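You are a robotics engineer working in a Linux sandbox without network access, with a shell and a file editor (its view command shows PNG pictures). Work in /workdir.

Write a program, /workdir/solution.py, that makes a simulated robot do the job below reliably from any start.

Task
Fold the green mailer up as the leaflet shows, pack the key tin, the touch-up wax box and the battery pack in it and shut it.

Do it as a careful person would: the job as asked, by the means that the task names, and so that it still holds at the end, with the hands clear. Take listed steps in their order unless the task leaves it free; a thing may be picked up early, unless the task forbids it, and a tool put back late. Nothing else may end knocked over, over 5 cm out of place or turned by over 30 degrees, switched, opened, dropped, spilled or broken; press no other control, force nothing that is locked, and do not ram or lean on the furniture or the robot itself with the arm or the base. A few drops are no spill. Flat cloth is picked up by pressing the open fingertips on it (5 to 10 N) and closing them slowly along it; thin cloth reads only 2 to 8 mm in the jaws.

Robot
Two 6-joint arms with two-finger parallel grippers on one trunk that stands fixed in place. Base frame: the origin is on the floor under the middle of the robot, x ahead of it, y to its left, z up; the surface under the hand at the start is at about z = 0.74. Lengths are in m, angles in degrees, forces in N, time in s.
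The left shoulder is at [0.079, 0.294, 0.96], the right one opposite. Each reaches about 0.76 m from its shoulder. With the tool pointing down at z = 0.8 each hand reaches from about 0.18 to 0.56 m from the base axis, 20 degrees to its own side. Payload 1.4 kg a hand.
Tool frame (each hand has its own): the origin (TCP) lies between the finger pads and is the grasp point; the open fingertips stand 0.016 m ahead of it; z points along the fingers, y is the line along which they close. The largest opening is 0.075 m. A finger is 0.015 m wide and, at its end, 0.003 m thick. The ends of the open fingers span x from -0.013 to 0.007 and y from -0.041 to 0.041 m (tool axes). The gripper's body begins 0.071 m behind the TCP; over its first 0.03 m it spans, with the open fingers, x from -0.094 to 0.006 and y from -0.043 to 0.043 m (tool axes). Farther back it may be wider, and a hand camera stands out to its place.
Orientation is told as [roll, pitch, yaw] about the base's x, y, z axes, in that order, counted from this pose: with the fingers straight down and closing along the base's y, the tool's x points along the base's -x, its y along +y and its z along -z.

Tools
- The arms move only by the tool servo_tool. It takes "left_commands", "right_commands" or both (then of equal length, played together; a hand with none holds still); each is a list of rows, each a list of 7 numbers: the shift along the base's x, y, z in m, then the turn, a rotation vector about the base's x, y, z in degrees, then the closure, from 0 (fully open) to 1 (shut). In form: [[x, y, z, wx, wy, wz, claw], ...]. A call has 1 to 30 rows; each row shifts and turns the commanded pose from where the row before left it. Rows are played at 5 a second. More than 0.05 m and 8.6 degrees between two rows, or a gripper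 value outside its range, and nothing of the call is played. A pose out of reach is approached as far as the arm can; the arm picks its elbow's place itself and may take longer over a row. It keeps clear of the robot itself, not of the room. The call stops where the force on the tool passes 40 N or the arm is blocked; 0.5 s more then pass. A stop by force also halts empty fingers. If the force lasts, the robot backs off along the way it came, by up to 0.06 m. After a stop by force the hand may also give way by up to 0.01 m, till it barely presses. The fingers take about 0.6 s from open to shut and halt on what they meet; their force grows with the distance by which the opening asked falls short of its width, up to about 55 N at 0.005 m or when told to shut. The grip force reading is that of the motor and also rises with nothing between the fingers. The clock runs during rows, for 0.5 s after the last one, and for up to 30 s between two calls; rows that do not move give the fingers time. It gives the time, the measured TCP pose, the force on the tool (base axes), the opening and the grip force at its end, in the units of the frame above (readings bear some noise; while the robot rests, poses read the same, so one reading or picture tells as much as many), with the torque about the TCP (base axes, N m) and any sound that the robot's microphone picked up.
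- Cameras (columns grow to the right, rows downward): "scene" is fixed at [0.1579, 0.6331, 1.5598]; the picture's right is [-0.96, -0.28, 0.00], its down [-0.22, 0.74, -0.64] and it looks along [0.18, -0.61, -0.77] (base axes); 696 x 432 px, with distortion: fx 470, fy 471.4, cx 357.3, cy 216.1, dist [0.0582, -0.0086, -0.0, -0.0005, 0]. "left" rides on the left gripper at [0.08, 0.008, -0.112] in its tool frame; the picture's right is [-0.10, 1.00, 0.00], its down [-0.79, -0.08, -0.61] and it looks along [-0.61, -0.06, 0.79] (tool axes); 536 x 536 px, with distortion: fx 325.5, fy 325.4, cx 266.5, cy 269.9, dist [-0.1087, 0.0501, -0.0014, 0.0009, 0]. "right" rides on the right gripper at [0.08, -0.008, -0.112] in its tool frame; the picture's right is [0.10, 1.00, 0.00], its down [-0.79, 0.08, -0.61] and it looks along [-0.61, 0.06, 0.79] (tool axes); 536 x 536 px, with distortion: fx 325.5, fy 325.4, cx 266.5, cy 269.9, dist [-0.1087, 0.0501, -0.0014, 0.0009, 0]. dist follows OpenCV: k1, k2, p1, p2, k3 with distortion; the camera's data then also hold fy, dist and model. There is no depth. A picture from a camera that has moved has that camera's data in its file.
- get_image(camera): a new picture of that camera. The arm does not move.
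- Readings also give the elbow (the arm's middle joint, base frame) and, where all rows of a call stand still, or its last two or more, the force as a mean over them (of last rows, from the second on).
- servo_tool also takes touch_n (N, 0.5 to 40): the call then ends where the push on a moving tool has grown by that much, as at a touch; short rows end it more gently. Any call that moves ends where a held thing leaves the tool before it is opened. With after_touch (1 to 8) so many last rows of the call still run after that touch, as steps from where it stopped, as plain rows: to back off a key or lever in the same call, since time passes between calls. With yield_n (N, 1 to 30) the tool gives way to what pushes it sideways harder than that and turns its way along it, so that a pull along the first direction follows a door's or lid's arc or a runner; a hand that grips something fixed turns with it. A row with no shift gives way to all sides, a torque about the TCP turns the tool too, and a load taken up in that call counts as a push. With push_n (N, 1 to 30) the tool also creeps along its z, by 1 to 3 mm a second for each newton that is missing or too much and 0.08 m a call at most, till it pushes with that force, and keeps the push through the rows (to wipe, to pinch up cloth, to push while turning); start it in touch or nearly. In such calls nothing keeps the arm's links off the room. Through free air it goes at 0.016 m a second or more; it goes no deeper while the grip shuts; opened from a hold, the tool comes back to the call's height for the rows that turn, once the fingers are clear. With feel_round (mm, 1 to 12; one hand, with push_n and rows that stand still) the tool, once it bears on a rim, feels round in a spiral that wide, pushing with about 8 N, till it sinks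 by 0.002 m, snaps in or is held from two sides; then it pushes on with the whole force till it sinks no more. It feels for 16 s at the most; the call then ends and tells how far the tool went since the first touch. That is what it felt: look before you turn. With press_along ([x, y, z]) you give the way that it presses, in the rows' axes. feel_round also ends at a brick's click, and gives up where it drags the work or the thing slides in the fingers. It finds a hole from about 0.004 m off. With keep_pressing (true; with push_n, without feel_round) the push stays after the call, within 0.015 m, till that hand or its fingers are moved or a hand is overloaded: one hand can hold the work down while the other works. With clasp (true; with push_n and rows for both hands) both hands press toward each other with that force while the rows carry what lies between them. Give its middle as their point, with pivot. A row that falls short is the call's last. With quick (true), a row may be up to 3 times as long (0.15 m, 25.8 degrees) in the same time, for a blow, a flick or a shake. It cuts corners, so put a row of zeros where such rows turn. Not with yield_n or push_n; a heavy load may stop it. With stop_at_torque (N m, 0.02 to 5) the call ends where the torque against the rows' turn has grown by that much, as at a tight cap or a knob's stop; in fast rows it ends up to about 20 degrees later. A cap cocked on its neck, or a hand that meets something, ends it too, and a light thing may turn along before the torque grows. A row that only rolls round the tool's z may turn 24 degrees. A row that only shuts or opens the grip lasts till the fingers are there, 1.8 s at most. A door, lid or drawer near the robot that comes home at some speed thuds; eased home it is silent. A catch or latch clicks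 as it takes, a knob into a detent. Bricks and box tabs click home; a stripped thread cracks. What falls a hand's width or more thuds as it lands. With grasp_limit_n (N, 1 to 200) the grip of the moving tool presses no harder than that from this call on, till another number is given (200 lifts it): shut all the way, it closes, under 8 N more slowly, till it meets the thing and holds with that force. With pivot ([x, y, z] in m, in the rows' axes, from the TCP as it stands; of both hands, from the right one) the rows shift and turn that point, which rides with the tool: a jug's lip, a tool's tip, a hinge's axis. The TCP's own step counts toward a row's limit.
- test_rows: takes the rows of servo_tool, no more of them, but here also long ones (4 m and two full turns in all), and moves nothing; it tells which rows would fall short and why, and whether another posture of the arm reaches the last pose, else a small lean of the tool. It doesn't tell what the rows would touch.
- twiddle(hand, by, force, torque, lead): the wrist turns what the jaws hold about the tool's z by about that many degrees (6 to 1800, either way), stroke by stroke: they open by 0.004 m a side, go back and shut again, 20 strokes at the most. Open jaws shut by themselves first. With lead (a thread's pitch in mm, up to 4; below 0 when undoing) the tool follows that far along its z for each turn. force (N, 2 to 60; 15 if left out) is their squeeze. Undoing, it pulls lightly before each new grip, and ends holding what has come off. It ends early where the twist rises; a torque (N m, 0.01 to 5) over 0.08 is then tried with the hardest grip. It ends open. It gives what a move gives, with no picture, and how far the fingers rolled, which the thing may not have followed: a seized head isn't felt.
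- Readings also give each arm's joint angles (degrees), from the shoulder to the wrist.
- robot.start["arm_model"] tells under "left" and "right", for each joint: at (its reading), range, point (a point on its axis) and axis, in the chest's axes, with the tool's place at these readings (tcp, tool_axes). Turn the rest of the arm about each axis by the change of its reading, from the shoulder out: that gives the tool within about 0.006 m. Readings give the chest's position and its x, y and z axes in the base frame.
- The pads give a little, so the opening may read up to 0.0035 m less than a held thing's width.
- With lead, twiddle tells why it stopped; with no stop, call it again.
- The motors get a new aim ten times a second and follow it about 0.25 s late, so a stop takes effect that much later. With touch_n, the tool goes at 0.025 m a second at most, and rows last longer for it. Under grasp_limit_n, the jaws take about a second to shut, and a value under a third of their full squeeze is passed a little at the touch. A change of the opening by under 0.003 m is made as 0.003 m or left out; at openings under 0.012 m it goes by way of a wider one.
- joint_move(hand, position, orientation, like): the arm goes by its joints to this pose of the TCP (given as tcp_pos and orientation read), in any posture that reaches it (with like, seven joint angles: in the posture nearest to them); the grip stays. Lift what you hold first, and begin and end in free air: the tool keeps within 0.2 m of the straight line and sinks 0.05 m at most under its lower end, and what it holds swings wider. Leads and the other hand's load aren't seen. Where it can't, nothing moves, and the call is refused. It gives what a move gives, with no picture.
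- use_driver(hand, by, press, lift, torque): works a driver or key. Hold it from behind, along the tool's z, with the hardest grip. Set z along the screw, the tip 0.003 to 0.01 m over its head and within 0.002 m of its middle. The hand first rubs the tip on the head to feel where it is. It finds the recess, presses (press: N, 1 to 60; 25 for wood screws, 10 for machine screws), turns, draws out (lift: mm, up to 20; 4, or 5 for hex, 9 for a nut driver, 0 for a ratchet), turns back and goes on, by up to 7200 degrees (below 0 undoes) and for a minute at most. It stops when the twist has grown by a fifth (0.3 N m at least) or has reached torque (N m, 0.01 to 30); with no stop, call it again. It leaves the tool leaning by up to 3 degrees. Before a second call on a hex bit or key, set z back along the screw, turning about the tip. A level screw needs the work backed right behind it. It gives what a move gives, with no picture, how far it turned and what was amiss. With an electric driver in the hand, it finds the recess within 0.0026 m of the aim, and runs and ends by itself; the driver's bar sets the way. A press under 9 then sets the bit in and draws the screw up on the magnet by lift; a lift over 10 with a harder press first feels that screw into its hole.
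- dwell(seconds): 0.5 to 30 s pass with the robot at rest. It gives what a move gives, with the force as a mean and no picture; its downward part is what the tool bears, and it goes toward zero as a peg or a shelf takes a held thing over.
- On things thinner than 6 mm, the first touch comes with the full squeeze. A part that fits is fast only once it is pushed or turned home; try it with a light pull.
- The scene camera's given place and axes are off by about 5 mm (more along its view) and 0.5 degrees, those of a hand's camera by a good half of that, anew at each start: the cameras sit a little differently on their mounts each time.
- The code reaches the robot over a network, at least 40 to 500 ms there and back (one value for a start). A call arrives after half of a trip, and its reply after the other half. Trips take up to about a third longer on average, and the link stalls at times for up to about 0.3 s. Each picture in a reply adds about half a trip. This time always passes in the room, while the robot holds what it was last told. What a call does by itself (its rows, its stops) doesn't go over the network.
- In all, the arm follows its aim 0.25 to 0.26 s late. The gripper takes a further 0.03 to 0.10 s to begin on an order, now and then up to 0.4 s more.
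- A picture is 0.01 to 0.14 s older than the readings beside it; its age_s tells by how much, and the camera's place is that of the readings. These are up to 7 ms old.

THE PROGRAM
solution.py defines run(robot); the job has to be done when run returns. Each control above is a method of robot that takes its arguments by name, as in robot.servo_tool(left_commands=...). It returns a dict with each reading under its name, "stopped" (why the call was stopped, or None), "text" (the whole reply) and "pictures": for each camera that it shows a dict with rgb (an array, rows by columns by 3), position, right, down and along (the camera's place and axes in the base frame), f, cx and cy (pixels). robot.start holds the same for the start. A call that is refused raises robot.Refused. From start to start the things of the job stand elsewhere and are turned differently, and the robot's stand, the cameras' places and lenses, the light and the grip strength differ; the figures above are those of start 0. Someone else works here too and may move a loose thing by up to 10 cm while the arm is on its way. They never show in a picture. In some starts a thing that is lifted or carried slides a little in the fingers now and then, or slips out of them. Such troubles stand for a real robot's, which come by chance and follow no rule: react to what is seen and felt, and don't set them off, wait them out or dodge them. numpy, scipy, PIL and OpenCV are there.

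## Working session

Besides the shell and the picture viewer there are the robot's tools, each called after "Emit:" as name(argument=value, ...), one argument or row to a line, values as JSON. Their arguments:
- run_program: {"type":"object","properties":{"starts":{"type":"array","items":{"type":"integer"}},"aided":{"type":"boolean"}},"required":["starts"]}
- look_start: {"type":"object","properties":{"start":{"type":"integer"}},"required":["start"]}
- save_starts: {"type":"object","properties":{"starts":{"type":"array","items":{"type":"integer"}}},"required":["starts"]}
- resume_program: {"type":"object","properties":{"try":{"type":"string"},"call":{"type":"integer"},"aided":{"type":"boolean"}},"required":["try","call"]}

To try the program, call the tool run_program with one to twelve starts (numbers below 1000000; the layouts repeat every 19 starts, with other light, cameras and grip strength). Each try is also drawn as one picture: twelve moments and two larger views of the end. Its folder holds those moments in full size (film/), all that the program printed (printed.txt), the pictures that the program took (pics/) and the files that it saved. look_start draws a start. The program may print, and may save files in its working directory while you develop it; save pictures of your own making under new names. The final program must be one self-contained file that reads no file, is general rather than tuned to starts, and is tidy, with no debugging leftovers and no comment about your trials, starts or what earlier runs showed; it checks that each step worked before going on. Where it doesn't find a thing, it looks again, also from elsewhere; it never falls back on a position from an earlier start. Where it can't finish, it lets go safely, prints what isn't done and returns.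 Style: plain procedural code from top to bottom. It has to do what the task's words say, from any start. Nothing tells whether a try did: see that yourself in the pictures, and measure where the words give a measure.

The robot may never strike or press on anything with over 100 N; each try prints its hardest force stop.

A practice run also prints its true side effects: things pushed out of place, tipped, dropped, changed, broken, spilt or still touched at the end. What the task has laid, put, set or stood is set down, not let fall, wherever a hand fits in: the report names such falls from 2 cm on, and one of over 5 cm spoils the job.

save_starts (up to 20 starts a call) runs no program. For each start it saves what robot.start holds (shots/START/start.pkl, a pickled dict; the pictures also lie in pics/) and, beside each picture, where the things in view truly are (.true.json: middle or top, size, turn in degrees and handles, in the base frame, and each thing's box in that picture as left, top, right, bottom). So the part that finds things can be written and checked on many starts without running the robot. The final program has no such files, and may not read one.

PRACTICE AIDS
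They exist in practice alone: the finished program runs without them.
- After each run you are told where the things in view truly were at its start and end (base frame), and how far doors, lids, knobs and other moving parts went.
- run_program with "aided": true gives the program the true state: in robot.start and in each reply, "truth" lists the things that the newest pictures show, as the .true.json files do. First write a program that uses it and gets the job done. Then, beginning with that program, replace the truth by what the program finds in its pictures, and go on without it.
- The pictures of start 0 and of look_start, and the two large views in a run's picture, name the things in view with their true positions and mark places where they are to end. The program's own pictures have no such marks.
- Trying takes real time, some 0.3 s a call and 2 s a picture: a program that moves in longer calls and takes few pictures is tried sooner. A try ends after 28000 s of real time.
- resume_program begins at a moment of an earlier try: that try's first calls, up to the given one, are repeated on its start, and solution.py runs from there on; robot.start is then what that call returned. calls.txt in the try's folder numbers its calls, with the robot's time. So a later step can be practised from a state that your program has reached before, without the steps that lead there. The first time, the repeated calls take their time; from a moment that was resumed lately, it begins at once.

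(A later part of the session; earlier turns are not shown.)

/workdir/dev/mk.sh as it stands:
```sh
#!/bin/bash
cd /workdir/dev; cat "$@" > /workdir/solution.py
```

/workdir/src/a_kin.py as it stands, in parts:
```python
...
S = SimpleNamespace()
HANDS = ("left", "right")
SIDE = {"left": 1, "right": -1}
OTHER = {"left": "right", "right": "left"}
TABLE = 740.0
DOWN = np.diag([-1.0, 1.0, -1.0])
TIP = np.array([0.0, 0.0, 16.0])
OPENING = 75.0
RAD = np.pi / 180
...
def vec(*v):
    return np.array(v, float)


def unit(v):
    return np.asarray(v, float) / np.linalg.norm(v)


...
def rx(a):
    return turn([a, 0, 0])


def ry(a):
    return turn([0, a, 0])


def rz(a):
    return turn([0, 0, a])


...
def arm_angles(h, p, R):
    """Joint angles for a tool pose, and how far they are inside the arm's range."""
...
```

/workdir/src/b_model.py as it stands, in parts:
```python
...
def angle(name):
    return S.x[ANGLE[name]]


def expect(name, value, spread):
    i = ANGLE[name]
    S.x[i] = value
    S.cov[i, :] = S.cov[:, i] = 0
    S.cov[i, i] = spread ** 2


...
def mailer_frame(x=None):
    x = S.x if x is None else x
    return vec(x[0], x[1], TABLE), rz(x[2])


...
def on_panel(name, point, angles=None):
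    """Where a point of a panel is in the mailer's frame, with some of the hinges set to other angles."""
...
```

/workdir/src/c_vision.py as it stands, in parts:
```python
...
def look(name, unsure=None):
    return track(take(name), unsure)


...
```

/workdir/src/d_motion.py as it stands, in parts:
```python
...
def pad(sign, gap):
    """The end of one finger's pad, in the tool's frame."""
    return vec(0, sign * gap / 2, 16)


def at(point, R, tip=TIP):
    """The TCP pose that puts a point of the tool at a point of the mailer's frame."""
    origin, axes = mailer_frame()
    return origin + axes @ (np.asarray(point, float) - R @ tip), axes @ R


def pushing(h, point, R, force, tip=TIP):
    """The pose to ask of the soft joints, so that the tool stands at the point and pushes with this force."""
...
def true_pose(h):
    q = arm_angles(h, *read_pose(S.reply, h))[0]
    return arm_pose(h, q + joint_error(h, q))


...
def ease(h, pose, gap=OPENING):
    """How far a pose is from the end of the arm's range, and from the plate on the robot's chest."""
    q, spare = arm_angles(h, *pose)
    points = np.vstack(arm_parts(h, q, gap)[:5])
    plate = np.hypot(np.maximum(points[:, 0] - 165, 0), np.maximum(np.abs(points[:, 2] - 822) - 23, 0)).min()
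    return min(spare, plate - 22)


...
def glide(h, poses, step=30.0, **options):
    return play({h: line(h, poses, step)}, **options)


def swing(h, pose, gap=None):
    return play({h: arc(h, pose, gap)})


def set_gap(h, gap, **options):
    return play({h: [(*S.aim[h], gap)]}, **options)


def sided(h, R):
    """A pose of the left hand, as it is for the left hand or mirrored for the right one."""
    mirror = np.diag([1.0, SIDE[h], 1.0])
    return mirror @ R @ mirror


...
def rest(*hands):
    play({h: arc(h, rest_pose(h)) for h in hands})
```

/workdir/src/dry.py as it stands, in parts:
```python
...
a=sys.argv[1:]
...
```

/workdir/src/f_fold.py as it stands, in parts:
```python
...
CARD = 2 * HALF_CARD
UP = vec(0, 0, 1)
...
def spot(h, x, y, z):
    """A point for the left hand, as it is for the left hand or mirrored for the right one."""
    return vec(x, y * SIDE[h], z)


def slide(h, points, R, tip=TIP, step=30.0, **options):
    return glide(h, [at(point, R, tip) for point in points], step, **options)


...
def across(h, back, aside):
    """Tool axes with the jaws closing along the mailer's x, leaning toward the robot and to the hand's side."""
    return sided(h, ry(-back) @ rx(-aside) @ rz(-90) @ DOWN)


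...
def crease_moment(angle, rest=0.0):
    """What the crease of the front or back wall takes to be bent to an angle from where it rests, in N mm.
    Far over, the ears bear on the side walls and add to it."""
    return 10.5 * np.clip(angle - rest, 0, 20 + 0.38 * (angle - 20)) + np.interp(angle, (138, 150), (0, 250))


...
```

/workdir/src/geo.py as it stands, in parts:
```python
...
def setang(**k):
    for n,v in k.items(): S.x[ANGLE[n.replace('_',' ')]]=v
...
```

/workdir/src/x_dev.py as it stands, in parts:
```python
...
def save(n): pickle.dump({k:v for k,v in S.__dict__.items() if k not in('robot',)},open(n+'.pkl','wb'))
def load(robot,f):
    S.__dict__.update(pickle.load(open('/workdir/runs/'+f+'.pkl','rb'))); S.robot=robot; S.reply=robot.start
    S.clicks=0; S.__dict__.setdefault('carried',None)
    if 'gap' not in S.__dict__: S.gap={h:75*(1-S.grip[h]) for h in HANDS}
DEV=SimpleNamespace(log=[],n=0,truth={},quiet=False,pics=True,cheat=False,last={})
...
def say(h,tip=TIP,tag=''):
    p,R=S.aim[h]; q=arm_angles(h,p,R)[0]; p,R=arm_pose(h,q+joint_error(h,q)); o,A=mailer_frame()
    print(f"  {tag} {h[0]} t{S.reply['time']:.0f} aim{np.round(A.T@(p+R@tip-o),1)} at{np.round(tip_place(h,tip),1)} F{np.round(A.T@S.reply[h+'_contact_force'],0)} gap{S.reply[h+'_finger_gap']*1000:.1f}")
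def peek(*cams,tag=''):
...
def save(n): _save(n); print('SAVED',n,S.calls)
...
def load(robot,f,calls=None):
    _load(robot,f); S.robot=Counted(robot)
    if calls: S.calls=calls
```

```bash
cd /workdir/src; cat x_dev.py mk.sh e7.py e6.py e8.py dry_hooks.py; cat dry.py
```

```text
# ---------------------------------------------------------------- development only
import pickle, os
np.set_printoptions(precision=2,suppress=True,linewidth=190)
TN={'front wall':'front','back wall':'back','lid':'lid','tuck flap':'flap'}
for a in HANDS:
    for k,v in {'front ear':'front ear','back ear':'back ear','outer wall':'outer','wall top':'top','inner wall':'inner','lid wing':'wing'}.items(): TN[a+' '+k]=a+' '+v
def short(n): return n if ' ' not in n else n[0].upper()+''.join(w[0] for w in n.split()[1:]) if 'ear' in n else n[0].upper()+n.split()[1][:3]
def overlay(shot,scale=1):
    im=(255*(np.clip(shot.rgb,0,255)/255)**.75*(.6+.4*shot.clear[...,None])).astype(np.uint8)
    im=cv2.resize(im,None,fx=scale,fy=scale)
    px,ac,pan,J=visible_edges(shot,S.x,np.ones(len(NAMES),bool))
    if len(px):
        ok=edge_profile(shot,px,ac,1)[0].max(1)>.45
        for p,o in zip(px,ok): cv2.circle(im,tuple(np.rint((p+.5)*scale-.5).astype(int)),1,(255,255,0) if o else (255,0,0),-1)
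    return im if shot.name=='scene' else im[::-1,::-1][int(100*scale):]
def save(n): pickle.dump({k:v for k,v in S.__dict__.items() if k not in('robot',)},open(n+'.pkl','wb'))
def load(robot,f):
    S.__dict__.update(pickle.load(open('/workdir/runs/'+f+'.pkl','rb'))); S.robot=robot; S.reply=robot.start
    S.clicks=0; S.__dict__.setdefault('carried',None)
    if 'gap' not in S.__dict__: S.gap={h:75*(1-S.grip[h]) for h in HANDS}
DEV=SimpleNamespace(log=[],n=0,truth={},quiet=False,pics=True,cheat=False,last={})
_make,_track,_play=make_shot,track,play
def make_shot(reply,name):
    DEV.truth={t['name']:t for t in reply.get('truth',[])}; DEV.reply=reply
    return _make(reply,name)
def track(shot,unsure=None):
    x0=S.x.copy(); c0=S.cov.copy(); h=shot.name
    tip=lambda: tip_place(h) if h in HANDS else S.x[:3].copy()
    a=tip(); f,s=_track(shot,unsure); DEV.n+=1
    T={TN[n[13:]]:t['now'] for n,t in DEV.truth.items() if n[13:] in TN and 'now' in t}; m=DEV.truth.get('green mailer')
    txt=' '.join(f"{short(n)}={angle(n):.0f}"+(f"/{T[n]:.0f}" if n in T and abs(T[n]-angle(n))>1.5 else '') for n in NAMES[1:] if n in T and (abs(T[n]-x0[ANGLE[n]])>2.5 or abs(angle(n)-x0[ANGLE[n]])>2.5 or n in(unsure or{})) or n not in T and n in (unsure or {}))
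    if not DEV.quiet: print(f" #{DEV.n} {h[0]} t{S.reply['time']:.0f} {sum(f.values()):.0f}/{sum(s.values()):.0f} d{np.round(tip()-a,1)} box{np.round(S.x[:3],0)}"+(f" T[{m['centre'][0]*1000:.0f} {m['centre'][1]*1000:.0f} {m['yaw']+90:.0f}]"+(f" tilt{m['tilt']}" if m['tilt'] else '') if m else ''),txt)
    if DEV.cheat:
        for n,v in T.items(): expect(n,v,1.5)
    if DEV.pics:
        cv2.imwrite(f'o{DEV.n:03d}.jpg',overlay(shot)[...,::-1])
        pickle.dump((x0,c0,dict(S.seen_at),{k:v for k,v in S.reply.items() if k!='pictures'},shot.lens,h,unsure,DEV.truth),open(f'o{DEV.n:03d}.pkl','wb'))
    return f,s
def play(paths,**o):
    ok=_play(paths,**o); r=S.reply
    if ok and DEV.pics: DEV.log.append((dict(S.aim),{k:v for k,v in r.items() if k not in('pictures','truth','text')})); pickle.dump(DEV.log,open('log.pkl','wb'))
    extra={k:v for k,v in r.items() if k not in S.robot.start and k not in('truth',) and 'allow a turn' not in k and 'mean force' not in k and 'so far' not in k and 'stopped in' not in k}
    if not ok or extra: print(' !!',r['time'],str(r['stopped'])[:70],str(extra)[:160])
    return ok
def say(h,tip=TIP,tag=''):
    p,R=S.aim[h]; q=arm_angles(h,p,R)[0]; p,R=arm_pose(h,q+joint_error(h,q)); o,A=mailer_frame()
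    print(f"  {tag} {h[0]} t{S.reply['time']:.0f} aim{np.round(A.T@(p+R@tip-o),1)} at{np.round(tip_place(h,tip),1)} F{np.round(A.T@S.reply[h+'_contact_force'],0)} gap{S.reply[h+'_finger_gap']*1000:.1f}")
def peek(*cams,tag=''):
    T={}
    for c in cams: T.update({t['name']:t for t in S.robot.get_image(camera=c).get('truth',[])})
    m=T.get('green mailer',{})
    if DEV.cheat and tag=='set':
        for n,t in T.items():
            if n[13:] in TN and 'now' in t: expect(TN[n[13:]],t['now'],1.5)
    now={short(TN[n[13:]]):t['now'] for n,t in sorted(T.items()) if n[13:] in TN and 'now' in t}
    if m: now.update(x=m['centre'][0]*1000,y=m['centre'][1]*1000,yaw=m['yaw']+90,tilt=m['tilt'])
    new={k:v for k,v in now.items() if abs(v-DEV.last.get(k,0))>1.5}; DEV.last.update(new)
    print('  TRUE',tag,' '.join(f"{k}={v:.0f}" for k,v in new.items()))
_save=save
def save(n): _save(n); print('SAVED',n,S.calls)
class Counted:
    def __init__(s,r): s.r=r; s.start=r.start; s.Refused=r.Refused
    def __getattr__(s,k):
        def f(**a): S.calls+=1; return getattr(s.r,k)(**a)
        return f
_begin,_load=begin,load
def begin(robot): _begin(robot); S.robot=Counted(robot); S.calls=0
def load(robot,f,calls=None):
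    _load(robot,f); S.robot=Counted(robot)
    if calls: S.calls=calls
#!/bin/bash
# mk.sh experiment.py : development build;  mk.sh : final build
cd /workdir/src
if [ -n "$1" ]; then cat [a-w]_*.py x_dev.py "$@" > /workdir/solution.py; else cat [a-w]_*.py z_run.py > /workdir/solution.py; fi
def run(robot):
    load(robot,'051_start3/s2',231); DEV.cheat=True; DEV.quiet=False
    h='right'; o='left'
    lock_side(o); save('s3')
    let_go(o,36,70); let_go(h,36,70); rest(*HANDS); peek('scene',tag='set'); look('scene'); save('s4')
def run(robot):
    load(robot,'042_start3/f',95); expect('back',77,2); expect('lid',1,2)
    h='right'; o='left'; DEV.cheat=True; DEV.quiet=True
    fold_front(o,153); rest(*HANDS); peek('scene',tag='set'); look('scene'); save('g')
    if angle('front')<70 or abs(S.x[0]-365)>30: return
    for h in HANDS:
        hold(OTHER[h],spot(h,0,-40,0),upright(OTHER[h],27,10)); fold_ears(h); back_out(OTHER[h]); rest(*HANDS); peek('scene',tag='set'); look('scene'); save(h)
    roll_side('right')
def run(robot):
    load(robot,'043_start3/g',108); DEV.cheat=True; DEV.quiet=True
    for h in HANDS:
        hold(OTHER[h],spot(h,0,-40,0),upright(OTHER[h],27,10)); fold_ears(h); back_out(OTHER[h]); rest(*HANDS); peek('scene',tag='set'); look('scene'); save(h)
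import sys as _sys
DEV.marks=[]
def pushing(h,point,R,force,tip=TIP):
    p=at(point,R,tip); L=_sys._getframe(1).f_locals; L2=_sys._getframe(2).f_locals; fn=_sys._getframe(1).f_code.co_qualname.split('.')[0]
    ang={'sweep_lid':lambda:{'back':L['a']},'fold_front':lambda:{'front':L['a']},'fold_ears':lambda:{L2['ear']:L['e']}}.get(fn)
    if 'angles' in L and isinstance(L['angles'],dict): DEV.marks.append((h,p[0],dict(L['angles'])))
    elif ang and np.linalg.norm(force)>0: DEV.marks.append((h,p[0],ang()))
    return p
"""kinematic dry run of solution.py with clearance log.  dry.py START [-c] [-v]"""
import sys,pickle,json,os,runpy,io,contextlib,traceback,numpy as np
from scipy.spatial import cKDTree,ConvexHull
from scipy.spatial.transform import Rotation
def main(n,coll,verbose):
    os.makedirs('/tmp/dry',exist_ok=True); os.chdir('/tmp/dry')
    g=runpy.run_path('/workdir/solution.py')['run'].__globals__; S=g['S']; H=g['HANDS']; g['DEV'].pics=False; g['DEV'].dry=True
    st=pickle.load(open(f'/workdir/shots/{n}/start.pkl','rb')); T={}
    for c in ['scene','left','right']:
        for t in json.load(open(f'/workdir/shots/{n}/pics/000_{c}.true.json'))['things']: T[t['name']]=t
    g['DEV'].T=T; m=T['green mailer']; log={}; snaps={}
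    def bx(x,y,z,d=9):
        G=np.stack(np.meshgrid(*[np.linspace(a,b,max(2,int(abs(b-a)/d)+1)) for a,b in (x,y,z)],indexing='ij'),-1)
        k=np.ones(G.shape[:3],bool); k[1:-1,1:-1,1:-1]=False; return G[k]
    def local(h,gap):
        out={}
        for s,nm in((1,'f+'),(-1,'f-')):
            P=[]
            for z in np.r_[np.arange(16,-20,-3.),np.arange(-20,-72,-5.)]:
                x0=np.interp(-z,[-16,40,66],[-6,-50,-94]); t=np.interp(-z,[-16,0,45,66],[2.5,6,22,22])
                for x in np.linspace(x0,6,max(3,int((6-x0)/7))): P+=[(x,s*gap/2,z),(x,s*(gap/2+t*np.interp(x,[-94,-20],[.5,1])),z)]
            out[nm]=np.array(P)
        a=np.radians(np.arange(0,360,20)); s=g['SIDE'][h]
        out['body']=np.vstack([bx((-94,6),(-45,45),(-101,-71))]+[np.c_[-44+31*np.cos(a),31*np.sin(a),a*0+z] for z in range(-105,-200,-12)])
        out['cam']=np.vstack([bx((76,102),(-13+8*s,13+8*s),(-134,-108)),bx((-14,80),(-6,6),(-130,-118))])
        return out
    cache={}
    def cloud(h,p,R,gap):
        k=(h,round(gap/2)); cache.setdefault(k,None)
        if cache[k] is None: cache[k]=local(h,2*k[1])
        C={a:b@R.T+p for a,b in cache[k].items()}; q=g['arm_angles'](h,p,R)[0]; _,_,P,ax=g['arm_chain'](h,q); w=p-R@[44,0,166.3]; tb=g['tube']
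        C['wrist']=np.vstack([tb(w-30*g['SIDE'][h]*ax[4],w+90*g['SIDE'][h]*ax[4],30),tb(w,P[3],34)]); C['fore']=np.vstack([tb(P[3],(P[2]+P[3])/2,38),tb(P[2],(P[2]+P[3])/2,40)]); return C
    def pd(P,V):
        E=np.roll(V,-1,0)-V; d=P[:,None,:2]-V
        t=np.clip((d*E).sum(-1)/(E*E).sum(-1),0,1); e=np.linalg.norm(d-t[...,None]*E,axis=-1).min(1)
        z=np.abs(P[:,2])-1.4
        return np.where(g['inside'](P[:,:2],V),z,np.hypot(e,np.maximum(z,0)))
    def where():
        fs=[f for f in traceback.extract_stack() if f.filename.endswith('solution.py') and f.name not in('f','play','_play','glide','swing','set_gap','run','<dictcomp>','slide','hop','press','hold')] or [f for f in traceback.extract_stack() if f.name=='run']
        return '>'.join(f.name for f in fs[:-1][-1:])+'>'+fs[-1].name+'['+fs[-1].line[:34]+']'
    class F:
        start=dict(st,truth=list(T.values())); t=0; calls=0; Refused=KeyboardInterrupt
        pose={h:g['read_pose'](st,h) for h in H}; gap={h:75. for h in H}
        def rep(s):
            r={k:v for k,v in st.items() if k!='pictures'}; r['time']=round(s.t,1); s.calls+=1; r['stopped']=None
            for h in H:
                p,R=s.pose[h]; low=min((p+R@[x,y*s.gap[h]/2,16])[2] for x in(-6,6) for y in(-1,1))
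                r[h+'_tcp_pos']=list((p+[0,0,max(0,741.5-low)])/1000); r[h+'_orientation']=list(Rotation.from_matrix(R@g['DOWN']).as_euler('xyz',degrees=True)); r[h+'_finger_gap']=s.gap[h]/1000; r[h+'_contact_force']=[0,0,20*(low<747.5)]
            return r
        def servo_tool(s,**k):
            rows={h:np.array(k[h+'_commands']) for h in H if h+'_commands' in k}; tag=where(); L=log.setdefault(tag,{})
            for i in range(len(next(iter(rows.values())))):
                s.t+=.2
                for h,a in rows.items():
                    assert len(a)<=30 and np.linalg.norm(a[i,:3])<.05 and np.linalg.norm(a[i,3:6])<8.6
                    p,R=s.pose[h]; s.pose[h]=p+a[i,:3]*1000,g['turn'](a[i,3:6])@R; s.gap[h]=75*(1-a[i,6])
                    sp=g['arm_angles'](h,*s.pose[h])[1]
                    if sp<4: L[h[0]+' range']=min(L.get(h[0]+' range',99),sp)
                if not coll: continue
                C={h:cloud(h,*s.pose[h],s.gap[h]) for h in H}; x=S.x.copy()
                for h in H:
                    near=[(np.linalg.norm(p-s.pose[h][0]),k) for k,(hh,p,a) in enumerate(g['DEV'].marks) if hh==h]
                    if near and min(near)[0]<10:
                        for nm,v in g['DEV'].marks[min(near)[1]][2].items(): x[g['ANGLE'][nm]]=v
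                Fr=g['panel_frames'](x)
                def put(k,d,lim):
                    if d<lim:
                        if d<L.get(k,99)-.5: snaps[tag+' '+k]=(C,Fr)
                        L[k]=min(L.get(k,99),d)
                d,j=cKDTree(np.vstack(list(C['left'].values()))).query(np.vstack(list(C['right'].values())),distance_upper_bound=40); i2=d.argmin()
                if d[i2]<32:
                    nm=lambda h,i:np.repeat(list(C[h]),[len(v) for v in C[h].values()])[i]
                    put(f"l.{nm('left',j[i2])}~r.{nm('right',i2)}",d[i2],32)
                for h in rows:
                    for k2,P in C[h].items():
                        put(f'{h[0]}.{k2}/plate',np.hypot(np.maximum(P[:,0]-165,0),np.maximum(np.maximum(P[:,2]-845,800-P[:,2]),0)).min(),16)
                        if k2[0]!='f' or k2=='fore': put(f'{h[0]}.{k2}/table',P[:,2].min()-740,22)
                        if coll>1 or k2 not in('f+','f-'):
                            for nm,V in zip(g['NAMES'],g['OUTLINES']):
                                t,R=Fr[nm]; Q=(P-t)@R; Q=Q[np.abs(Q[:,2])<12]
                                if len(Q): put(f'{h[0]}.{k2}/{g["short"](nm)}',pd(Q,V).min(),8 if k2 not in('f+','f-') else 3)
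            s.t+=.7; return s.rep()
        def dwell(s,seconds): s.t+=seconds; return s.rep()
        def get_image(s,camera): return {'pictures':{camera:st['pictures'][camera]},'time':s.t}
    g['DEV'].quiet=True
    def track(shot,unsure=None):
        for k,(a,b) in (unsure or {}).items(): S.x[g['ANGLE'][k]]=(a+b)/2
        return {k:50 for k in g['NAMES']},{k:55 for k in g['NAMES']}
    g['track']=track; g['match_blank']=lambda s:(np.array([m['centre'][0]*1000,m['centre'][1]*1000,m['yaw']+90]),1); g['find_fingertips']=lambda s:True; g['peek']=lambda *a,**k:None
    ld=g['load']
    def load(robot,f,*a):
        ld(robot,f,*a); F.pose=dict(S.aim); F.gap=dict(S.gap); S.x[19:]=0; S.reply=robot.rep()
    g['load']=load
    if os.path.exists('/workdir/src/dry_hooks.py'): exec(open('/workdir/src/dry_hooks.py').read(),g)
    f=F(); buf=io.StringIO()
    try:
        with contextlib.redirect_stdout(buf): g['run'](f)
        print(n,'dry ok',round(f.t),f.calls)
    except Exception as e:
        tb=traceback.extract_tb(e.__traceback__); print(n,repr(e),[(x.name,x.lineno) for x in tb if x.filename.endswith('solution.py')],tb[-1].line[:100])
    if verbose: print(buf.getvalue())
    else: print(''.join(l+'\n' for l in buf.getvalue().splitlines() if 'ot done' in l),end='')
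    for tag,L in log.items():
        if L: print('  ',tag,' '.join(f'{k}:{v:.0f}' for k,v in L.items()))
    want=[x[2:] for x in sys.argv if x.startswith('-p')]
    if want:
        import cv2,re; rows=[]
        for w in want:
            k=[k for k in snaps if re.search(w,k)][0]; C,Fr=snaps[k]; o,A=g['mailer_frame'](); views=[]
            for ax,c in (((1,0),(0,-10)),((0,2),(-10,140)),((1,2),(0,140))):
                im=np.full((330,480,3),255,np.uint8); sg=-1 if ax[0]==1 else 1
                px=lambda P:np.rint(np.c_[240+sg*(((P-o)@A)[:,ax[0]]-c[0]),165-(((P-o)@A)[:,ax[1]]-c[1])]).astype(np.int32)
                for nm,V in zip(g['NAMES'],g['OUTLINES']): cv2.polylines(im,[px(Fr[nm][0]+V@Fr[nm][1][:,:2].T)],True,(0,150,0),1)
                for h in H:
                    for part,P in C[h].items():
                        for Q in ([P] if part not in('body','wrist') else [P[:-144],P[-144:]] if part=='body' else [P[:60],P[60:]]): cv2.polylines(im,[cv2.convexHull(px(Q))],True,(200,0,0) if h=='left' else (0,0,200),1)
                cv2.putText(im,k[-40:] if not views else 'XYZ'[ax[0]]+'XYZ'[ax[1]],(3,12),0,.45,(0,0,0)); views.append(im)
            rows.append(np.hstack(views))
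        cv2.imwrite('/workdir/v/a.png',np.vstack(rows))
a=sys.argv[1:]
for n in (range(19) if a[0]=='all' else map(int,a[0].split(','))): main(n,2 if '-f' in a else '-c' in a,'-v' in a)
```

View /workdir/v/leaf.png

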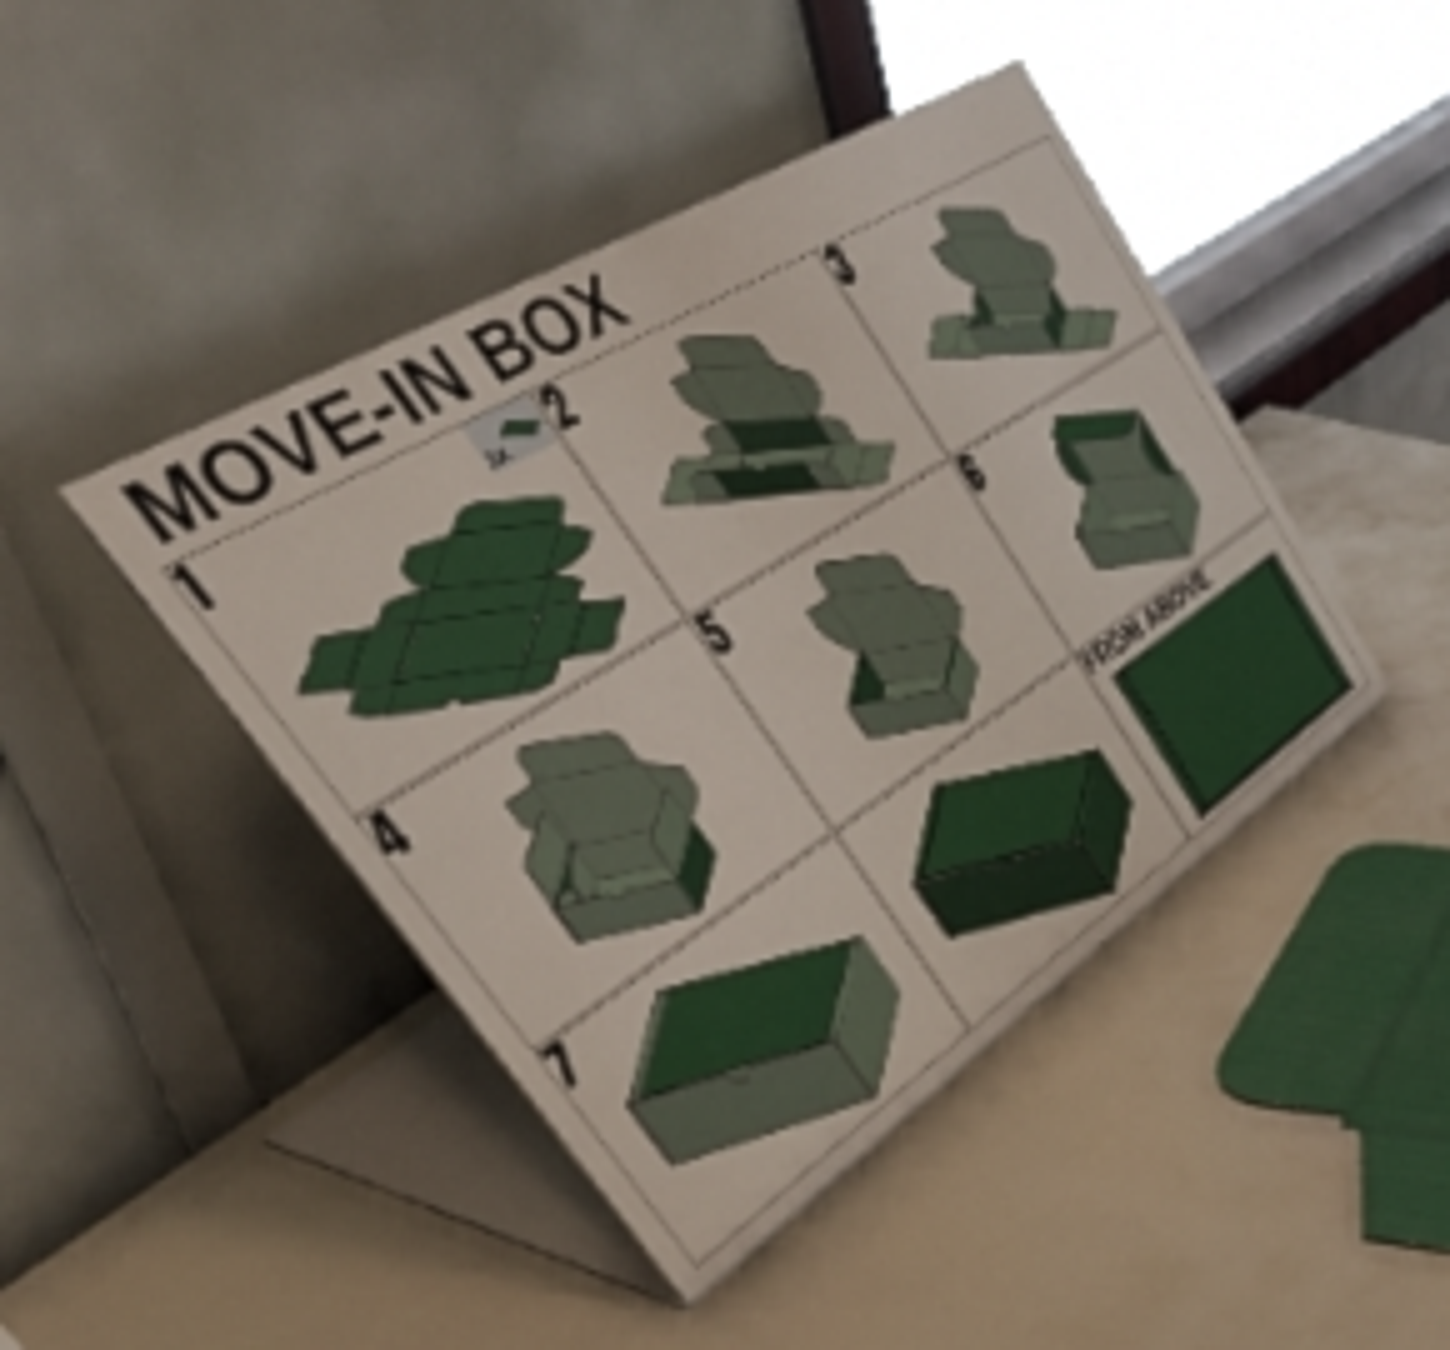

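```bash
cd /workdir; cat dev/ov.py; ls runs/052_start3 runs/052_start3/pics | head -50; tail -5 runs/052_start3/calls.txt
```

```text
import sys,cv2,numpy as np,glob
run=glob.glob(f'/workdir/runs/{sys.argv[1]}*')[0]; ims=[]
H=int(sys.argv[3]) if len(sys.argv)>3 else 400
for k in sys.argv[2].split(','):
    if k[0]=='p':
        f=sorted(glob.glob(f'{run}/pics/*{int(k[1:]):03d}_*.png'))[0]; im=cv2.imread(f); im=(255*(im/255)**.75).astype(np.uint8)
        if 'scene' not in f: im=im[::-1,::-1][100:].copy()
    elif k[0]=='f': im=cv2.imread(sorted(glob.glob(f'{run}/film/*'))[int(k[1:])])
    else: im=cv2.imread(f'{run}/o{int(k):03d}.jpg')
    im=cv2.resize(im,(int(im.shape[1]*H/im.shape[0]),H),interpolation=cv2.INTER_AREA); cv2.putText(im,k,(4,16),0,.55,(0,255,255),2); ims.append(im)
C=int(sys.argv[4]) if len(sys.argv)>4 else 3
rows=[np.hstack(ims[i:i+C]) for i in range(0,len(ims),C)]; W=max(r.shape[1] for r in rows)
cv2.imwrite('/workdir/v/a.png',np.vstack([np.pad(r,((0,0),(0,W-r.shape[1]),(0,0))) for r in rows]))
runs/052_start3:
calls.txt
film
film.png
log.pkl
o001.jpg
o001.pkl
pics
printed.txt
s3.pkl
s4.pkl
solution.py

runs/052_start3/pics:
282_left.json
282_left.png
285_left.json
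285_left.png
287_left.json
287_left.png
291_left.json
291_left.png
295_scene.json
295_scene.png
296_scene.json
296_scene.png
240 393.1 s servo_tool
241 395.8 s servo_tool
242 398.5 s servo_tool
243 398.8 s get_image
244 399.1 s get_image
```

```bash
cd /workdir; python3 dev/ov.py 052 1,f11 430 2
```

```text
(no output)
```

View /workdir/v/a.png

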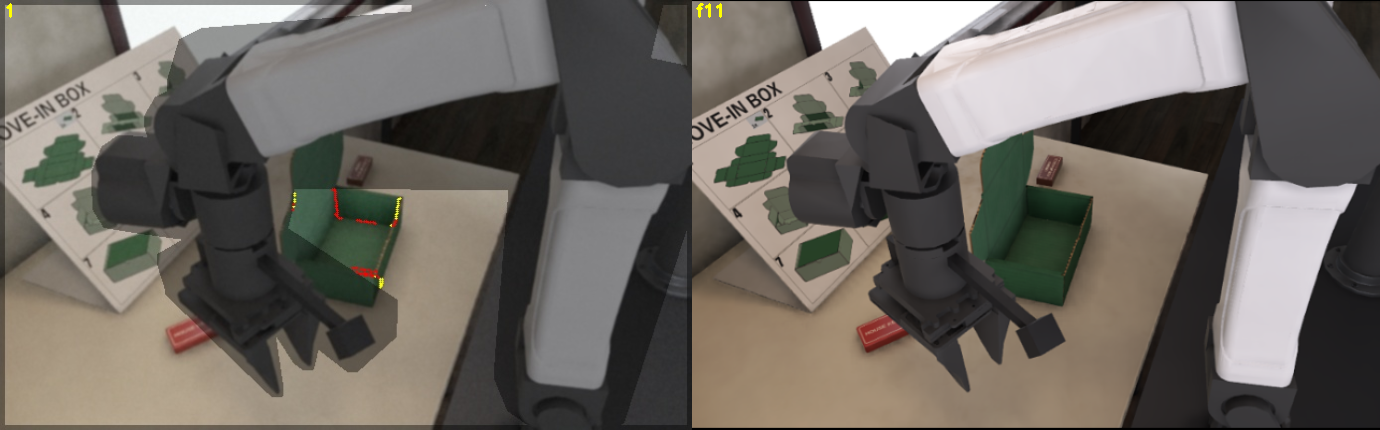

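```bash
cd /workdir; python3 -c "
import pickle
d=pickle.load(open('runs/052_start3/o001.pkl','rb'))[-1]
for k,t in d.items():
    if any(w in k for w in ('lid','flap','tin','wax','batt')) or k=='green mailer': print({a:b for a,b in t.items() if a!='box'})
print(list(d))
"; cat src/geo.py; cat src/t8.py
```

```text
{'name': 'green mailer', 'centre': [0.394, 0.025, 0.741], 'size': [0.196, 0.118, 0.003], 'yaw': -83.0, 'tilt': 0, 'foot_top_z': [0.74, 0.743]}
{'name': 'key tin', 'centre': [0.537, 0.262, 0.748], 'size': [0.07, 0.042, 0.016], 'yaw': -125.0, 'tilt': 0, 'foot_top_z': [0.74, 0.756]}
{'name': 'touch-up wax box', 'centre': [0.478, -0.2, 0.748], 'size': [0.085, 0.032, 0.016], 'yaw': 98.0, 'tilt': 0, 'foot_top_z': [0.74, 0.756]}
{'name': 'battery pack', 'centre': [0.559, -0.153, 0.749], 'size': [0.052, 0.03, 0.018], 'yaw': -157.0, 'tilt': 0, 'foot_top_z': [0.74, 0.758]}
{'name': 'green mailer left lid wing', 'centre': [0.439, 0.143, 0.863], 'handles': [[0.436, 0.165, 0.875]], 'moves': 'turns', 'axis': [0.01, 0.0, 1.0], 'pivot': [0.443, 0.119, 0.86], 'now': 1.7, 'shut_open': [90.0, 0.0]}
{'name': 'green mailer right lid wing', 'centre': [0.468, -0.076, 0.863], 'handles': [[0.47, -0.099, 0.875]], 'moves': 'turns', 'axis': [-0.01, 0.0, -1.0], 'pivot': [0.465, -0.053, 0.86], 'now': 1.2, 'shut_open': [90.0, 0.0]}
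{'name': 'green mailer tuck flap', 'centre': [0.455, 0.033, 0.947], 'handles': [[0.455, 0.033, 0.967]], 'moves': 'turns', 'axis': [0.13, -0.99, 0.0], 'pivot': [0.454, 0.033, 0.919], 'now': -0.7, 'shut_open': [90.0, 0.0]}
['green mailer', 'key tin', 'green mailer inside', 'touch-up wax box', 'battery pack', 'green mailer left lid wing', 'green mailer left wall top', 'green mailer right lid wing', 'green mailer left outer wall', 'green mailer left front ear', 'green mailer right wall top', 'green mailer right front ear', 'green mailer right outer wall', 'green mailer right inner wall', 'green mailer right back ear', 'green mailer tuck flap']
import runpy,numpy as np,textwrap,re
from scipy.spatial import cKDTree
g=runpy.run_path('/workdir/solution.py')['run'].__globals__; globals().update({k:v for k,v in g.items() if not k.startswith('__')})
_s=open('/workdir/src/dry.py').read(); exec(textwrap.dedent(_s[_s.index('    def bx('):_s.index('    def where')]))
begin_estimate(); S.x[:3]=390,0,0
def setang(**k):
    for n,v in k.items(): S.x[ANGLE[n.replace('_',' ')]]=v
def clear(C,names,skip=()):
    Fr=panel_frames(S.x); P=np.vstack([v for k,v in C.items() if k not in skip]); best=99,None
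    for nm in names:
        t,R=Fr[nm]; Q=(P-t)@R; Q=Q[np.abs(Q[:,2])<25]
        if len(Q): best=min(best,(pd(Q,OUTLINES[NAMES.index(nm)]).min(),nm))
    return best
def plate(C):
    P=np.vstack(list(C.values())); return np.hypot(np.maximum(P[:,0]-165,0),np.maximum(np.maximum(P[:,2]-845,800-P[:,2]),0)).min()
def table(C): return min(v[:,2].min() for k,v in C.items() if k not in('f+','f-'))-740
from geo import *
import pickle
L=pickle.load(open('/workdir/runs/044_start3/log.pkl','rb'))
st=pickle.load(open('/workdir/runs/043_start3/g.pkl','rb'))
S.x=st['x']; S.seen_at=st['seen_at']; print(S.x[19:31])
for aim,r in L[-3:]:
    C={}
    for h in HANDS:
        q=arm_angles(h,*read_pose(r,h))[0]; C[h]=cloud(h,*arm_pose(h,q+joint_error(h,q)),0); print(h,q.round(0),r[h+'_elbow'])
    out=[]
    for a,P in C['left'].items():
        for b,Q in C['right'].items():
            out.append((round(cKDTree(P).query(Q)[0].min()),a,b))
    print(sorted(out)[:5], clear(C['left'],['lid','back','flap','left wing'],('f+','f-')), plate(C['left']))
```

```bash
cd /workdir/src; cat > t9.py <<'E'
from geo import *
import json
def best(h,c,yaw,pitches):
    out=[]
    for y in (yaw,yaw+180):
        y=(y+180)%360-180
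        for p in pitches:
            R=rz(y)@ry(-p)@DOWN
            out.append((arm_angles(h,vec(c[0],c[1],745)-R@TIP,R)[1],y,p))
    return max(out)
for n in range(19):
    T={}
    for c in ['scene','left','right']:
        for t in json.load(open(f'/workdir/shots/{n}/pics/000_{c}.true.json'))['things']: T[t['name']]=t
    m=T['green mailer']; s=f"{n:2d} box({m['centre'][0]*1000:.0f},{m['centre'][1]*1000:.0f},{m['yaw']+90:.0f})"
    for k in ('key tin','touch-up wax box','battery pack'):
        if k not in T: s+=' | ?'; continue
        c=np.array(T[k]['centre'])*1000; h='left' if c[1]>0 else 'right'; yaw=(T[k]['yaw']+90)%180-90
        b=best(h,c,yaw,[25]); b2=best(h,c,yaw,[-15,0,15,25,35,45])
        s+=f" | {k[:3]}({c[0]:.0f},{c[1]:.0f},{yaw:.0f}) {b[0]:.0f}"+(f" [{b2[0]:.0f}@{b2[2]}]" if b[0]<8 else '')
    print(s)
print([k for k in T if 'mailer' not in k])
E
python3 t9.py
```

```text
 0 box(240,96,3) | key(465,377,-8) 61 | tou(475,-162,-1) 68 | bat(265,-217,80) 21
 1 box(419,-79,13) | key(563,252,17) 66 | tou(633,-272,-86) -45 [-43@15] | bat(559,-300,-65) 45
 2 box(290,26,2) | key(283,321,-21) 15 | tou(518,-183,-20) 67 | bat(311,-276,-22) 21
 3 box(325,-6,11) | key(537,262,55) 53 | tou(478,-200,-81) 27 | bat(559,-153,23) 65
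 4 box(251,-54,14) | key(389,256,-6) 38 | tou(561,-239,-22) 64 | bat(558,-108,-54) 12
 5 box(338,-61,14) | key(561,175,-81) 39 | tou(254,-253,-30) 13 | bat(581,-269,-49) 48
 6 box(410,34,2) | key(649,240,-57) -19 [30@45] | tou(601,-185,-5) 43 | bat(487,-248,87) 34
 7 box(284,-75,6) | key(444,263,-27) 54 | tou(458,-329,32) 60 | bat(281,-386,-4) 16
 8 box(350,72,11) | key(437,300,-82) 31 | tou(473,-161,15) 66 | bat(489,-242,-26) 69
 9 box(359,-65,-21) | key(607,198,-10) 43 | tou(598,-312,45) 39 | bat(377,-333,-64) 44
10 box(248,-31,13) | key(493,276,50) 63 | tou(393,-243,73) 51 | bat(555,-208,45) 62
11 box(280,-23,23) | key(530,272,-50) 62 | tou(592,-139,19) 43 | bat(508,-135,75) 56
12 box(429,-18,15) | key(425,297,59) 55 | tou(636,-228,6) 19 | bat(340,-290,42) 30
13 box(474,61,-35) | key(701,202,-72) -88 [-56@45] | tou(633,-235,-17) 17 | bat(516,-231,73) 51
14 box(418,91,4) | key(619,364,58) 10 | tou(583,-169,-54) 15 | bat(332,-146,-42) 41
15 box(426,31,-8) | key(575,237,2) 65 | tou(560,-241,52) 57 | bat(501,-328,19) 70
16 box(297,-61,-15) | key(462,174,67) 29 | tou(586,-296,82) 11 | bat(458,-311,60) 54
17 box(275,40,-26) | key(507,244,-7) 71 | tou(524,-217,80) 45 | bat(334,-269,12) 25
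18 box(290,95,-5) | key(507,317,18) 71 | tou(470,-107,-5) 72 | bat(427,-229,65) 57
['key tin', 'touch-up wax box', 'battery pack']
```

```bash
cd /workdir/src; cat > h_close.py <<'E'


# ---------------------------------------------------------------- shutting

def lid_grip(h, y, height, away=0.0):
    """The hand's pose with its jaws round the standing lid, from the side."""
    R = ry(-(angle("back") + angle("lid") - 90)) @ across(h, 0, 78)
    return at(on_panel("lid", spot(h, 122 + height, y, 0)) - away * R[:, 2], R)


def hold_lid(h):
    """Pinches the lid across the flat wing."""
    swing(h, lid_grip(h, 66, 70, 130), 50)
    look(h)
    glide(h, [lid_grip(h, 66, 56, 100), lid_grip(h, 66, 56)], 20)
    set_gap(h, 0, grasp_limit_n=200)
    say(h); peek(h)


def wrap(h, panel, hinge, out, R, length, before_pinch=None):
    """Pushes a wing or the flap forward round its crease with one finger, till it lies between the jaws with
    the lid, and pinches the two flat together, so that it springs back to about square."""
    tip = lambda gap: pad(-SIDE[h], gap)

    def pose(a, gap, radius=42.0, away=0.0, share=1.0):
        angles = {panel: a}
        point, behind = (on_panel(panel, hinge + radius * out - d * UP, angles)
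                         for d in (away + 2 + 3 * np.cos(a * RAD / 2) ** 2, 99))
        return (*pushing(h, point, R, unit(point - behind) * share * crease_moment(a) * length / 190 / radius, tip(gap)), gap)

    swing(h, pose(0, 58, 105, 18, 0)[:2], 58)
    look(h)
    glide(h, [pose(0, 58, 80, 14, 0), pose(0, 58, 42, 12, 0)], 20)
    glide(h, [pose(a, 58) for a in range(0, 91, 9)], 12)
    say(h, tip(58)); peek(h)
    glide(h, [pose(a, 42 * np.sin(a * RAD) + 16) for a in range(99, 136, 9)], 12)
    say(h, tip(46)); peek(h)
    if before_pinch:
        before_pinch()
    glide(h, [(*at(on_panel("lid", hinge - 36 * out + (gap / 2 - 6) * UP), R), gap) for gap in (38, 30, 22, 14)], 12)
    set_gap(h, 0, grasp_limit_n=200)
    say(h); peek(h)
    expect(panel, 95, 6)


def unwrap(h, way):
    """Opens the jaws round the lid and a folded panel, which springs back, and draws the hand off."""
    p, R = true_pose(h)
    forward = mailer_frame()[1] @ vec(-1, 0, 0)
    glide(h, [(p, R)] + [(p + forward * (gap / 2 - 6), R, gap) for gap in (14, 34, 54, 72)]
          + [(p + 30 * forward + mailer_frame()[1] @ way, R)], 20)


def fold_flap(h):
    o = OTHER[h]
    hold_lid(o)
    wrap(h, "flap", spot(h, 236.3, 20, 0), vec(1, 0, 0), across(h, 0, 35), 165)
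    unwrap(h, spot(h, 0, 50, 60))


def fold_wing(h):
    wrap(h, h + " wing", spot(h, 180, 87.2, 0), spot(h, 0, 1, 0), across(h, 0, 78), 105)
E
cat > g_pack.py <<'E'


# ---------------------------------------------------------------- packing

GRIP_HEIGHT = 6.5


def grip_pose(thing, h, above=0.0, lean=25.0):
    """The hand's pose on a thing, with the jaws across it, turned the way that is easier for the arm."""
    poses = []
    for yaw in (thing.yaw, thing.yaw + 180):
        R = rz(yaw) @ ry(-lean) @ DOWN
        poses.append((vec(*thing.place, TABLE + GRIP_HEIGHT) - R @ TIP, R))
    p, R = max(poses, key=lambda pose: ease(h, pose))
    return p + above * UP, R


def pick(h, thing):
    swing(h, grip_pose(thing, h, 110), OPENING)
    glide(h, [(*grip_pose(thing, h, 30), min(thing.size[1] + 30, OPENING)), grip_pose(thing, h)], 15)
    set_gap(h, 0, grasp_limit_n=25)
    say(h)
    S.carried = thing
    return glide(h, [grip_pose(thing, h, 110)], 20)


def put_in(h, thing):
    y, roll = thing.slot
    R = rx(roll) @ ry(-25) @ DOWN
    point = vec(3, y, CARD + GRIP_HEIGHT + thing.size[1] / 2 * abs(np.sin(roll * RAD)))
    swing(h, at(spot(h, -25, 215, 110), R))
    slide(h, [vec(-20, y, 100)], R)
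    look(h)
    slide(h, [point + vec(-8, 0, 62), point + 12 * UP], R, step=20)
    slide(h, [point - 2 * UP], R, step=5)
    say(h)
    S.carried = None
    p, R = S.aim[h]
    set_gap(h, thing.size[1] + 8)
    R = rx(roll) @ ry(-25) @ DOWN
    slide(h, [point + 25 * UP, vec(-20, y * 0.8, 95), spot(h, -25, 200, 115)], R, step=25)
E
cat > e9.py <<'E'
def things_from_truth():
    T=getattr(DEV,'T',None) or pickle.load(open('/workdir/runs/052_start3/o001.pkl','rb'))[-1]
    out=[]
    for n,slot in (('key tin',(48,8)),('touch-up wax box',(-52,-8)),('battery pack',(-4,0))):
        t=T[n]; out.append(SimpleNamespace(name=n,place=np.array(t['centre'][:2])*1000+[0,-7],yaw=t['yaw'],size=np.array(t['size'])*1000,slot=slot))
    return out
def run(robot):
    load(robot,'052_start3/s4',244); DEV.cheat=True; DEV.quiet=False
    S.x[:3]=394,18,7
    for t in things_from_truth():
        h='left' if t.place[1]>S.x[1] else 'right'
        pick(h,t); put_in(h,t); rest(h)
    save('p')
    fold_flap('left'); fold_wing('left'); save('w1')
    p,R=true_pose('right'); glide('right',[(p,R),(p,R,40),(p-110*R[:,2],R)],20)
    fold_wing('right')
    for h in HANDS: unwrap(h,spot(h,0,110,20))
    rest(*HANDS); peek('scene','left','right',tag='set'); save('w2')
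E
./mk.sh e9.py; python3 dry.py 3 -c
```

```text
3 Trouble("a place is out of the right hand's reach") [('run', 1304), ('fold_flap', 1212), ('hold_lid', 1169), ('swing', 638), ('arc', 587), ('aim_for', 553)] raise Trouble("a place is out of the %s hand's reach" % h)
   >pick[glide(h, [(*grip_pose(thing, h, 30] l.cam/Lwin:-1
   >pick[set_gap(h, 0, grasp_limit_n=25)] l.cam/Lwin:1
   >pick[return glide(h, [grip_pose(thing, ] l.cam/Lwin:-1
```

```bash
cd /workdir/src; cat > t9.py <<'E'
from geo import *
for bx in (365,395):
  for by in (-10,30,70):
    S.x[:3]=bx,by,0; setang(back=88)
    for h in HANDS:
        s=f'{bx} {by} {h[0]}'
        for aside,yw in ((78,0),(78,8),(65,0),(55,0)):
            R=sided(h,rz(yw))@across(h,0,aside); m=[]
            for y,x in ((52,61),(66,61),(130,75),(190,70),(87,15)):
                q,sp=arm_angles(h,*at(spot(h,x,y,120),R)); m.append((sp,q))
            sp,q=min(m,key=lambda a:a[0]); s+=f' | {sp:.0f} {q[3:].round(0)}'
        print(s)
E
python3 t9.py
```

```text
365 -10 l | -4 [  74.   14. -122.] | 10 [ 33.  12. -89.] | 18 [  54.   25. -100.] | 27 [ 50.  35. -91.]
365 -10 r | -14 [  84.   16. -132.] | 10 [  51.   12. -104.] | 12 [  62.   26. -106.] | 22 [ 55.  35. -96.]
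365 30 l | -21 [  92.   18. -139.] | 1 [  65.   13. -117.] | 5 [  68.   27. -113.] | 16 [  60.   36. -102.]
365 30 r | 7 [  61.   13. -111.] | 10 [ 16.  12. -74.] | 23 [ 47.  25. -92.] | 32 [ 45.  35. -86.]
365 70 l | -31 [ 103.   22. -149.] | -17 [  86.   17. -135.] | -6 [  80.   29. -124.] | 7 [  70.   37. -111.]
365 70 r | 10 [ 29.  12. -82.] | 14 [-14.  16. -50.] | 23 [ 32.  25. -78.] | 34 [ 36.  36. -75.]
395 -10 l | -2 [  77.   14. -120.] | 10 [ 34.  12. -86.] | 19 [ 58.  25. -99.] | 27 [ 54.  35. -91.]
395 -10 r | -11 [  87.   15. -129.] | 10 [  51.   12. -100.] | 13 [  65.   26. -105.] | 22 [ 59.  35. -96.]
395 30 l | -19 [  95.   17. -137.] | 5 [  65.   13. -113.] | 7 [  72.   27. -111.] | 17 [  63.   35. -101.]
395 30 r | 9 [  64.   13. -109.] | 11 [ 18.  13. -72.] | 23 [ 51.  25. -92.] | 32 [ 49.  35. -86.]
395 70 l | -29 [ 108.   21. -147.] | -14 [  88.   16. -132.] | -4 [  84.   29. -122.] | 8 [  73.   37. -110.]
395 70 r | 10 [ 33.  12. -83.] | 13 [ -9.  15. -50.] | 23 [ 37.  25. -79.] | 34 [ 40.  36. -76.]
```

```bash
cd /workdir/src; python3 - <<'E'
s=open('h_close.py').read()
s=s.replace("across(h, 0, 78)","across(h, 0, 58)")
s=s.replace("""    swing(h, lid_grip(h, 66, 70, 130), 50)
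    look(h)
    glide(h, [lid_grip(h, 66, 56, 100), lid_grip(h, 66, 56)], 20)""","""    swing(h, lid_grip(h, 68, 58, 105), 50)
    look(h)
    glide(h, [lid_grip(h, 68, 58, 90), lid_grip(h, 68, 58)], 20)""")
s=s.replace("def wrap(h, panel, hinge, out, R, length, before_pinch=None):","def wrap(h, panel, hinge, out, R, length, reach, before_pinch=None):")
s=s.replace("radius=42.0,","radius=reach,").replace("pose(0, 58, 105, 18, 0)[:2]","pose(0, 58, 85, 18, 0)[:2]").replace("[pose(0, 58, 80, 14, 0), pose(0, 58, 42, 12, 0)]","[pose(0, 58, 70, 14, 0), pose(0, 58, reach, 12, 0)]")
s=s.replace("42 * np.sin(a * RAD) + 16","reach * np.sin(a * RAD) + 16").replace("hinge - 36 * out","hinge - 0.72 * reach * out")
s=s.replace("across(h, 0, 35), 165)","across(h, 0, 35), 165, 42, lambda: release_lid(o, 12))")
s=s.replace("spot(h, 180, 87.2, 0), spot(h, 0, 1, 0), across(h, 0, 58), 105)","spot(h, 166, 87.2, 0), spot(h, 0, 1, 0), across(h, 0, 58), 105, 36)")
s=s.replace('''def wrap(''','''def release_lid(h, gap):
    p, R = true_pose(h)
    glide(h, [(p, R), (p, R, gap), (p - 70 * R[:, 2], R)], 20)


def wrap(''')
open('h_close.py','w').write(s)
s=open('e9.py').read()
s=s.replace("fold_flap('left'); fold_wing('left'); save('w1')","fold_flap('left'); peek('scene',tag='set'); save('f'); hold_lid('right'); fold_wing('left'); save('w1')")
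s=s.replace("p,R=true_pose('right'); glide('right',[(p,R),(p,R,40),(p-110*R[:,2],R)],20)","release_lid('right',40)")
open('e9.py','w').write(s)
E
./mk.sh e9.py; python3 dry.py 3 -f
```

```text
3 Trouble("a place is out of the left hand's reach") [('run', 1309), ('fold_flap', 1218), ('wrap', 1192), ('swing', 638), ('arc', 587), ('aim_for', 553)] raise Trouble("a place is out of the %s hand's reach" % h)
   >pick[glide(h, [(*grip_pose(thing, h, 30] l.cam/Lwin:-1
   >pick[set_gap(h, 0, grasp_limit_n=25)] l.cam/Lwin:1
   >pick[return glide(h, [grip_pose(thing, ] l.cam/Lwin:-1
   >put_in[slide(h, [point - 2 * UP], R, step] r.f+/base:2 r.f-/base:2
   >put_in[set_gap(h, thing.size[1] + 8)] l.f-/base:1 r.f+/base:1 r.f-/base:2
   fold_flap>hold_lid[set_gap(h, 0, grasp_limit_n=200)] r.f+/lid:-1 r.f+/flap:2 r.f+/Rwin:-1 r.f-/lid:-1 r.f-/flap:2 r.f-/Rwin:-1
```

```bash
cd /workdir/src; cat > t9.py <<'E'
from geo import *
for bx in (375,405):
  for by in (-10,70):
    S.x[:3]=bx,by,0; setang(back=88)
    for h in HANDS:
        s=f'{bx} {by} {h[0]}'
        for back,aside,y in ((0,35,20),(0,50,20),(0,58,30),(10,45,20)):
            R=across(h,back,aside); m=[]
            for x,z,gap in ((85,225,58),(85,240,58),(19,178,58),(61,145,0),(5,225,70)):
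                q,sp=arm_angles(h,*at(spot(h,x,y,z),R,pad(-SIDE[h],gap))); m.append((sp,q))
            sp,q=min(m,key=lambda a:a[0]); s+=f' | {sp:.0f} {q[2:].round(0)}'
        print(s)
E
python3 t9.py
```

```text
375 -10 l | -2 [ 25.  84.  59. -58.] | 29 [ 58.  59.  45. -57.] | 35 [ 73.  45.  37. -57.] | 38 [ 69.  50.  54. -58.]
375 -10 r | 4 [ 35.  81.  59. -60.] | 28 [ 60.  60.  44. -60.] | 34 [ 74.  48.  36. -60.] | 37 [ 71.  51.  53. -61.]
375 70 l | 9 [ 47.  79.  57. -68.] | 21 [ 63.  67.  42. -70.] | 25 [ 70.  63.  33. -73.] | 33 [ 75.  55.  50. -70.]
375 70 r | -24 [ 14.  85.  61. -51.] | 19 [ 48.  57.  48. -49.] | 38 [ 68.  39.  40. -47.] | 34 [ 58.  50.  58. -52.]
405 -10 l | -26 [ 14.  89.  59. -59.] | 9 [ 39.  68.  44. -59.] | 29 [ 55.  56.  36. -59.] | 30 [ 55.  56.  53. -60.]
405 -10 r | -20 [ 14.  90.  58. -62.] | 12 [ 43.  69.  44. -62.] | 29 [ 56.  59.  35. -62.] | 32 [ 58.  56.  52. -62.]
405 70 l | -8 [ 14.  96.  57. -69.] | 13 [ 47.  75.  42. -72.] | 18 [ 55.  70.  33. -74.] | 28 [ 63.  60.  49. -71.]
405 70 r | -47 [ 14.  84.  61. -53.] | -6 [ 14.  74.  47. -51.] | 19 [ 48.  51.  39. -49.] | 11 [ 41.  58.  57. -53.]
```

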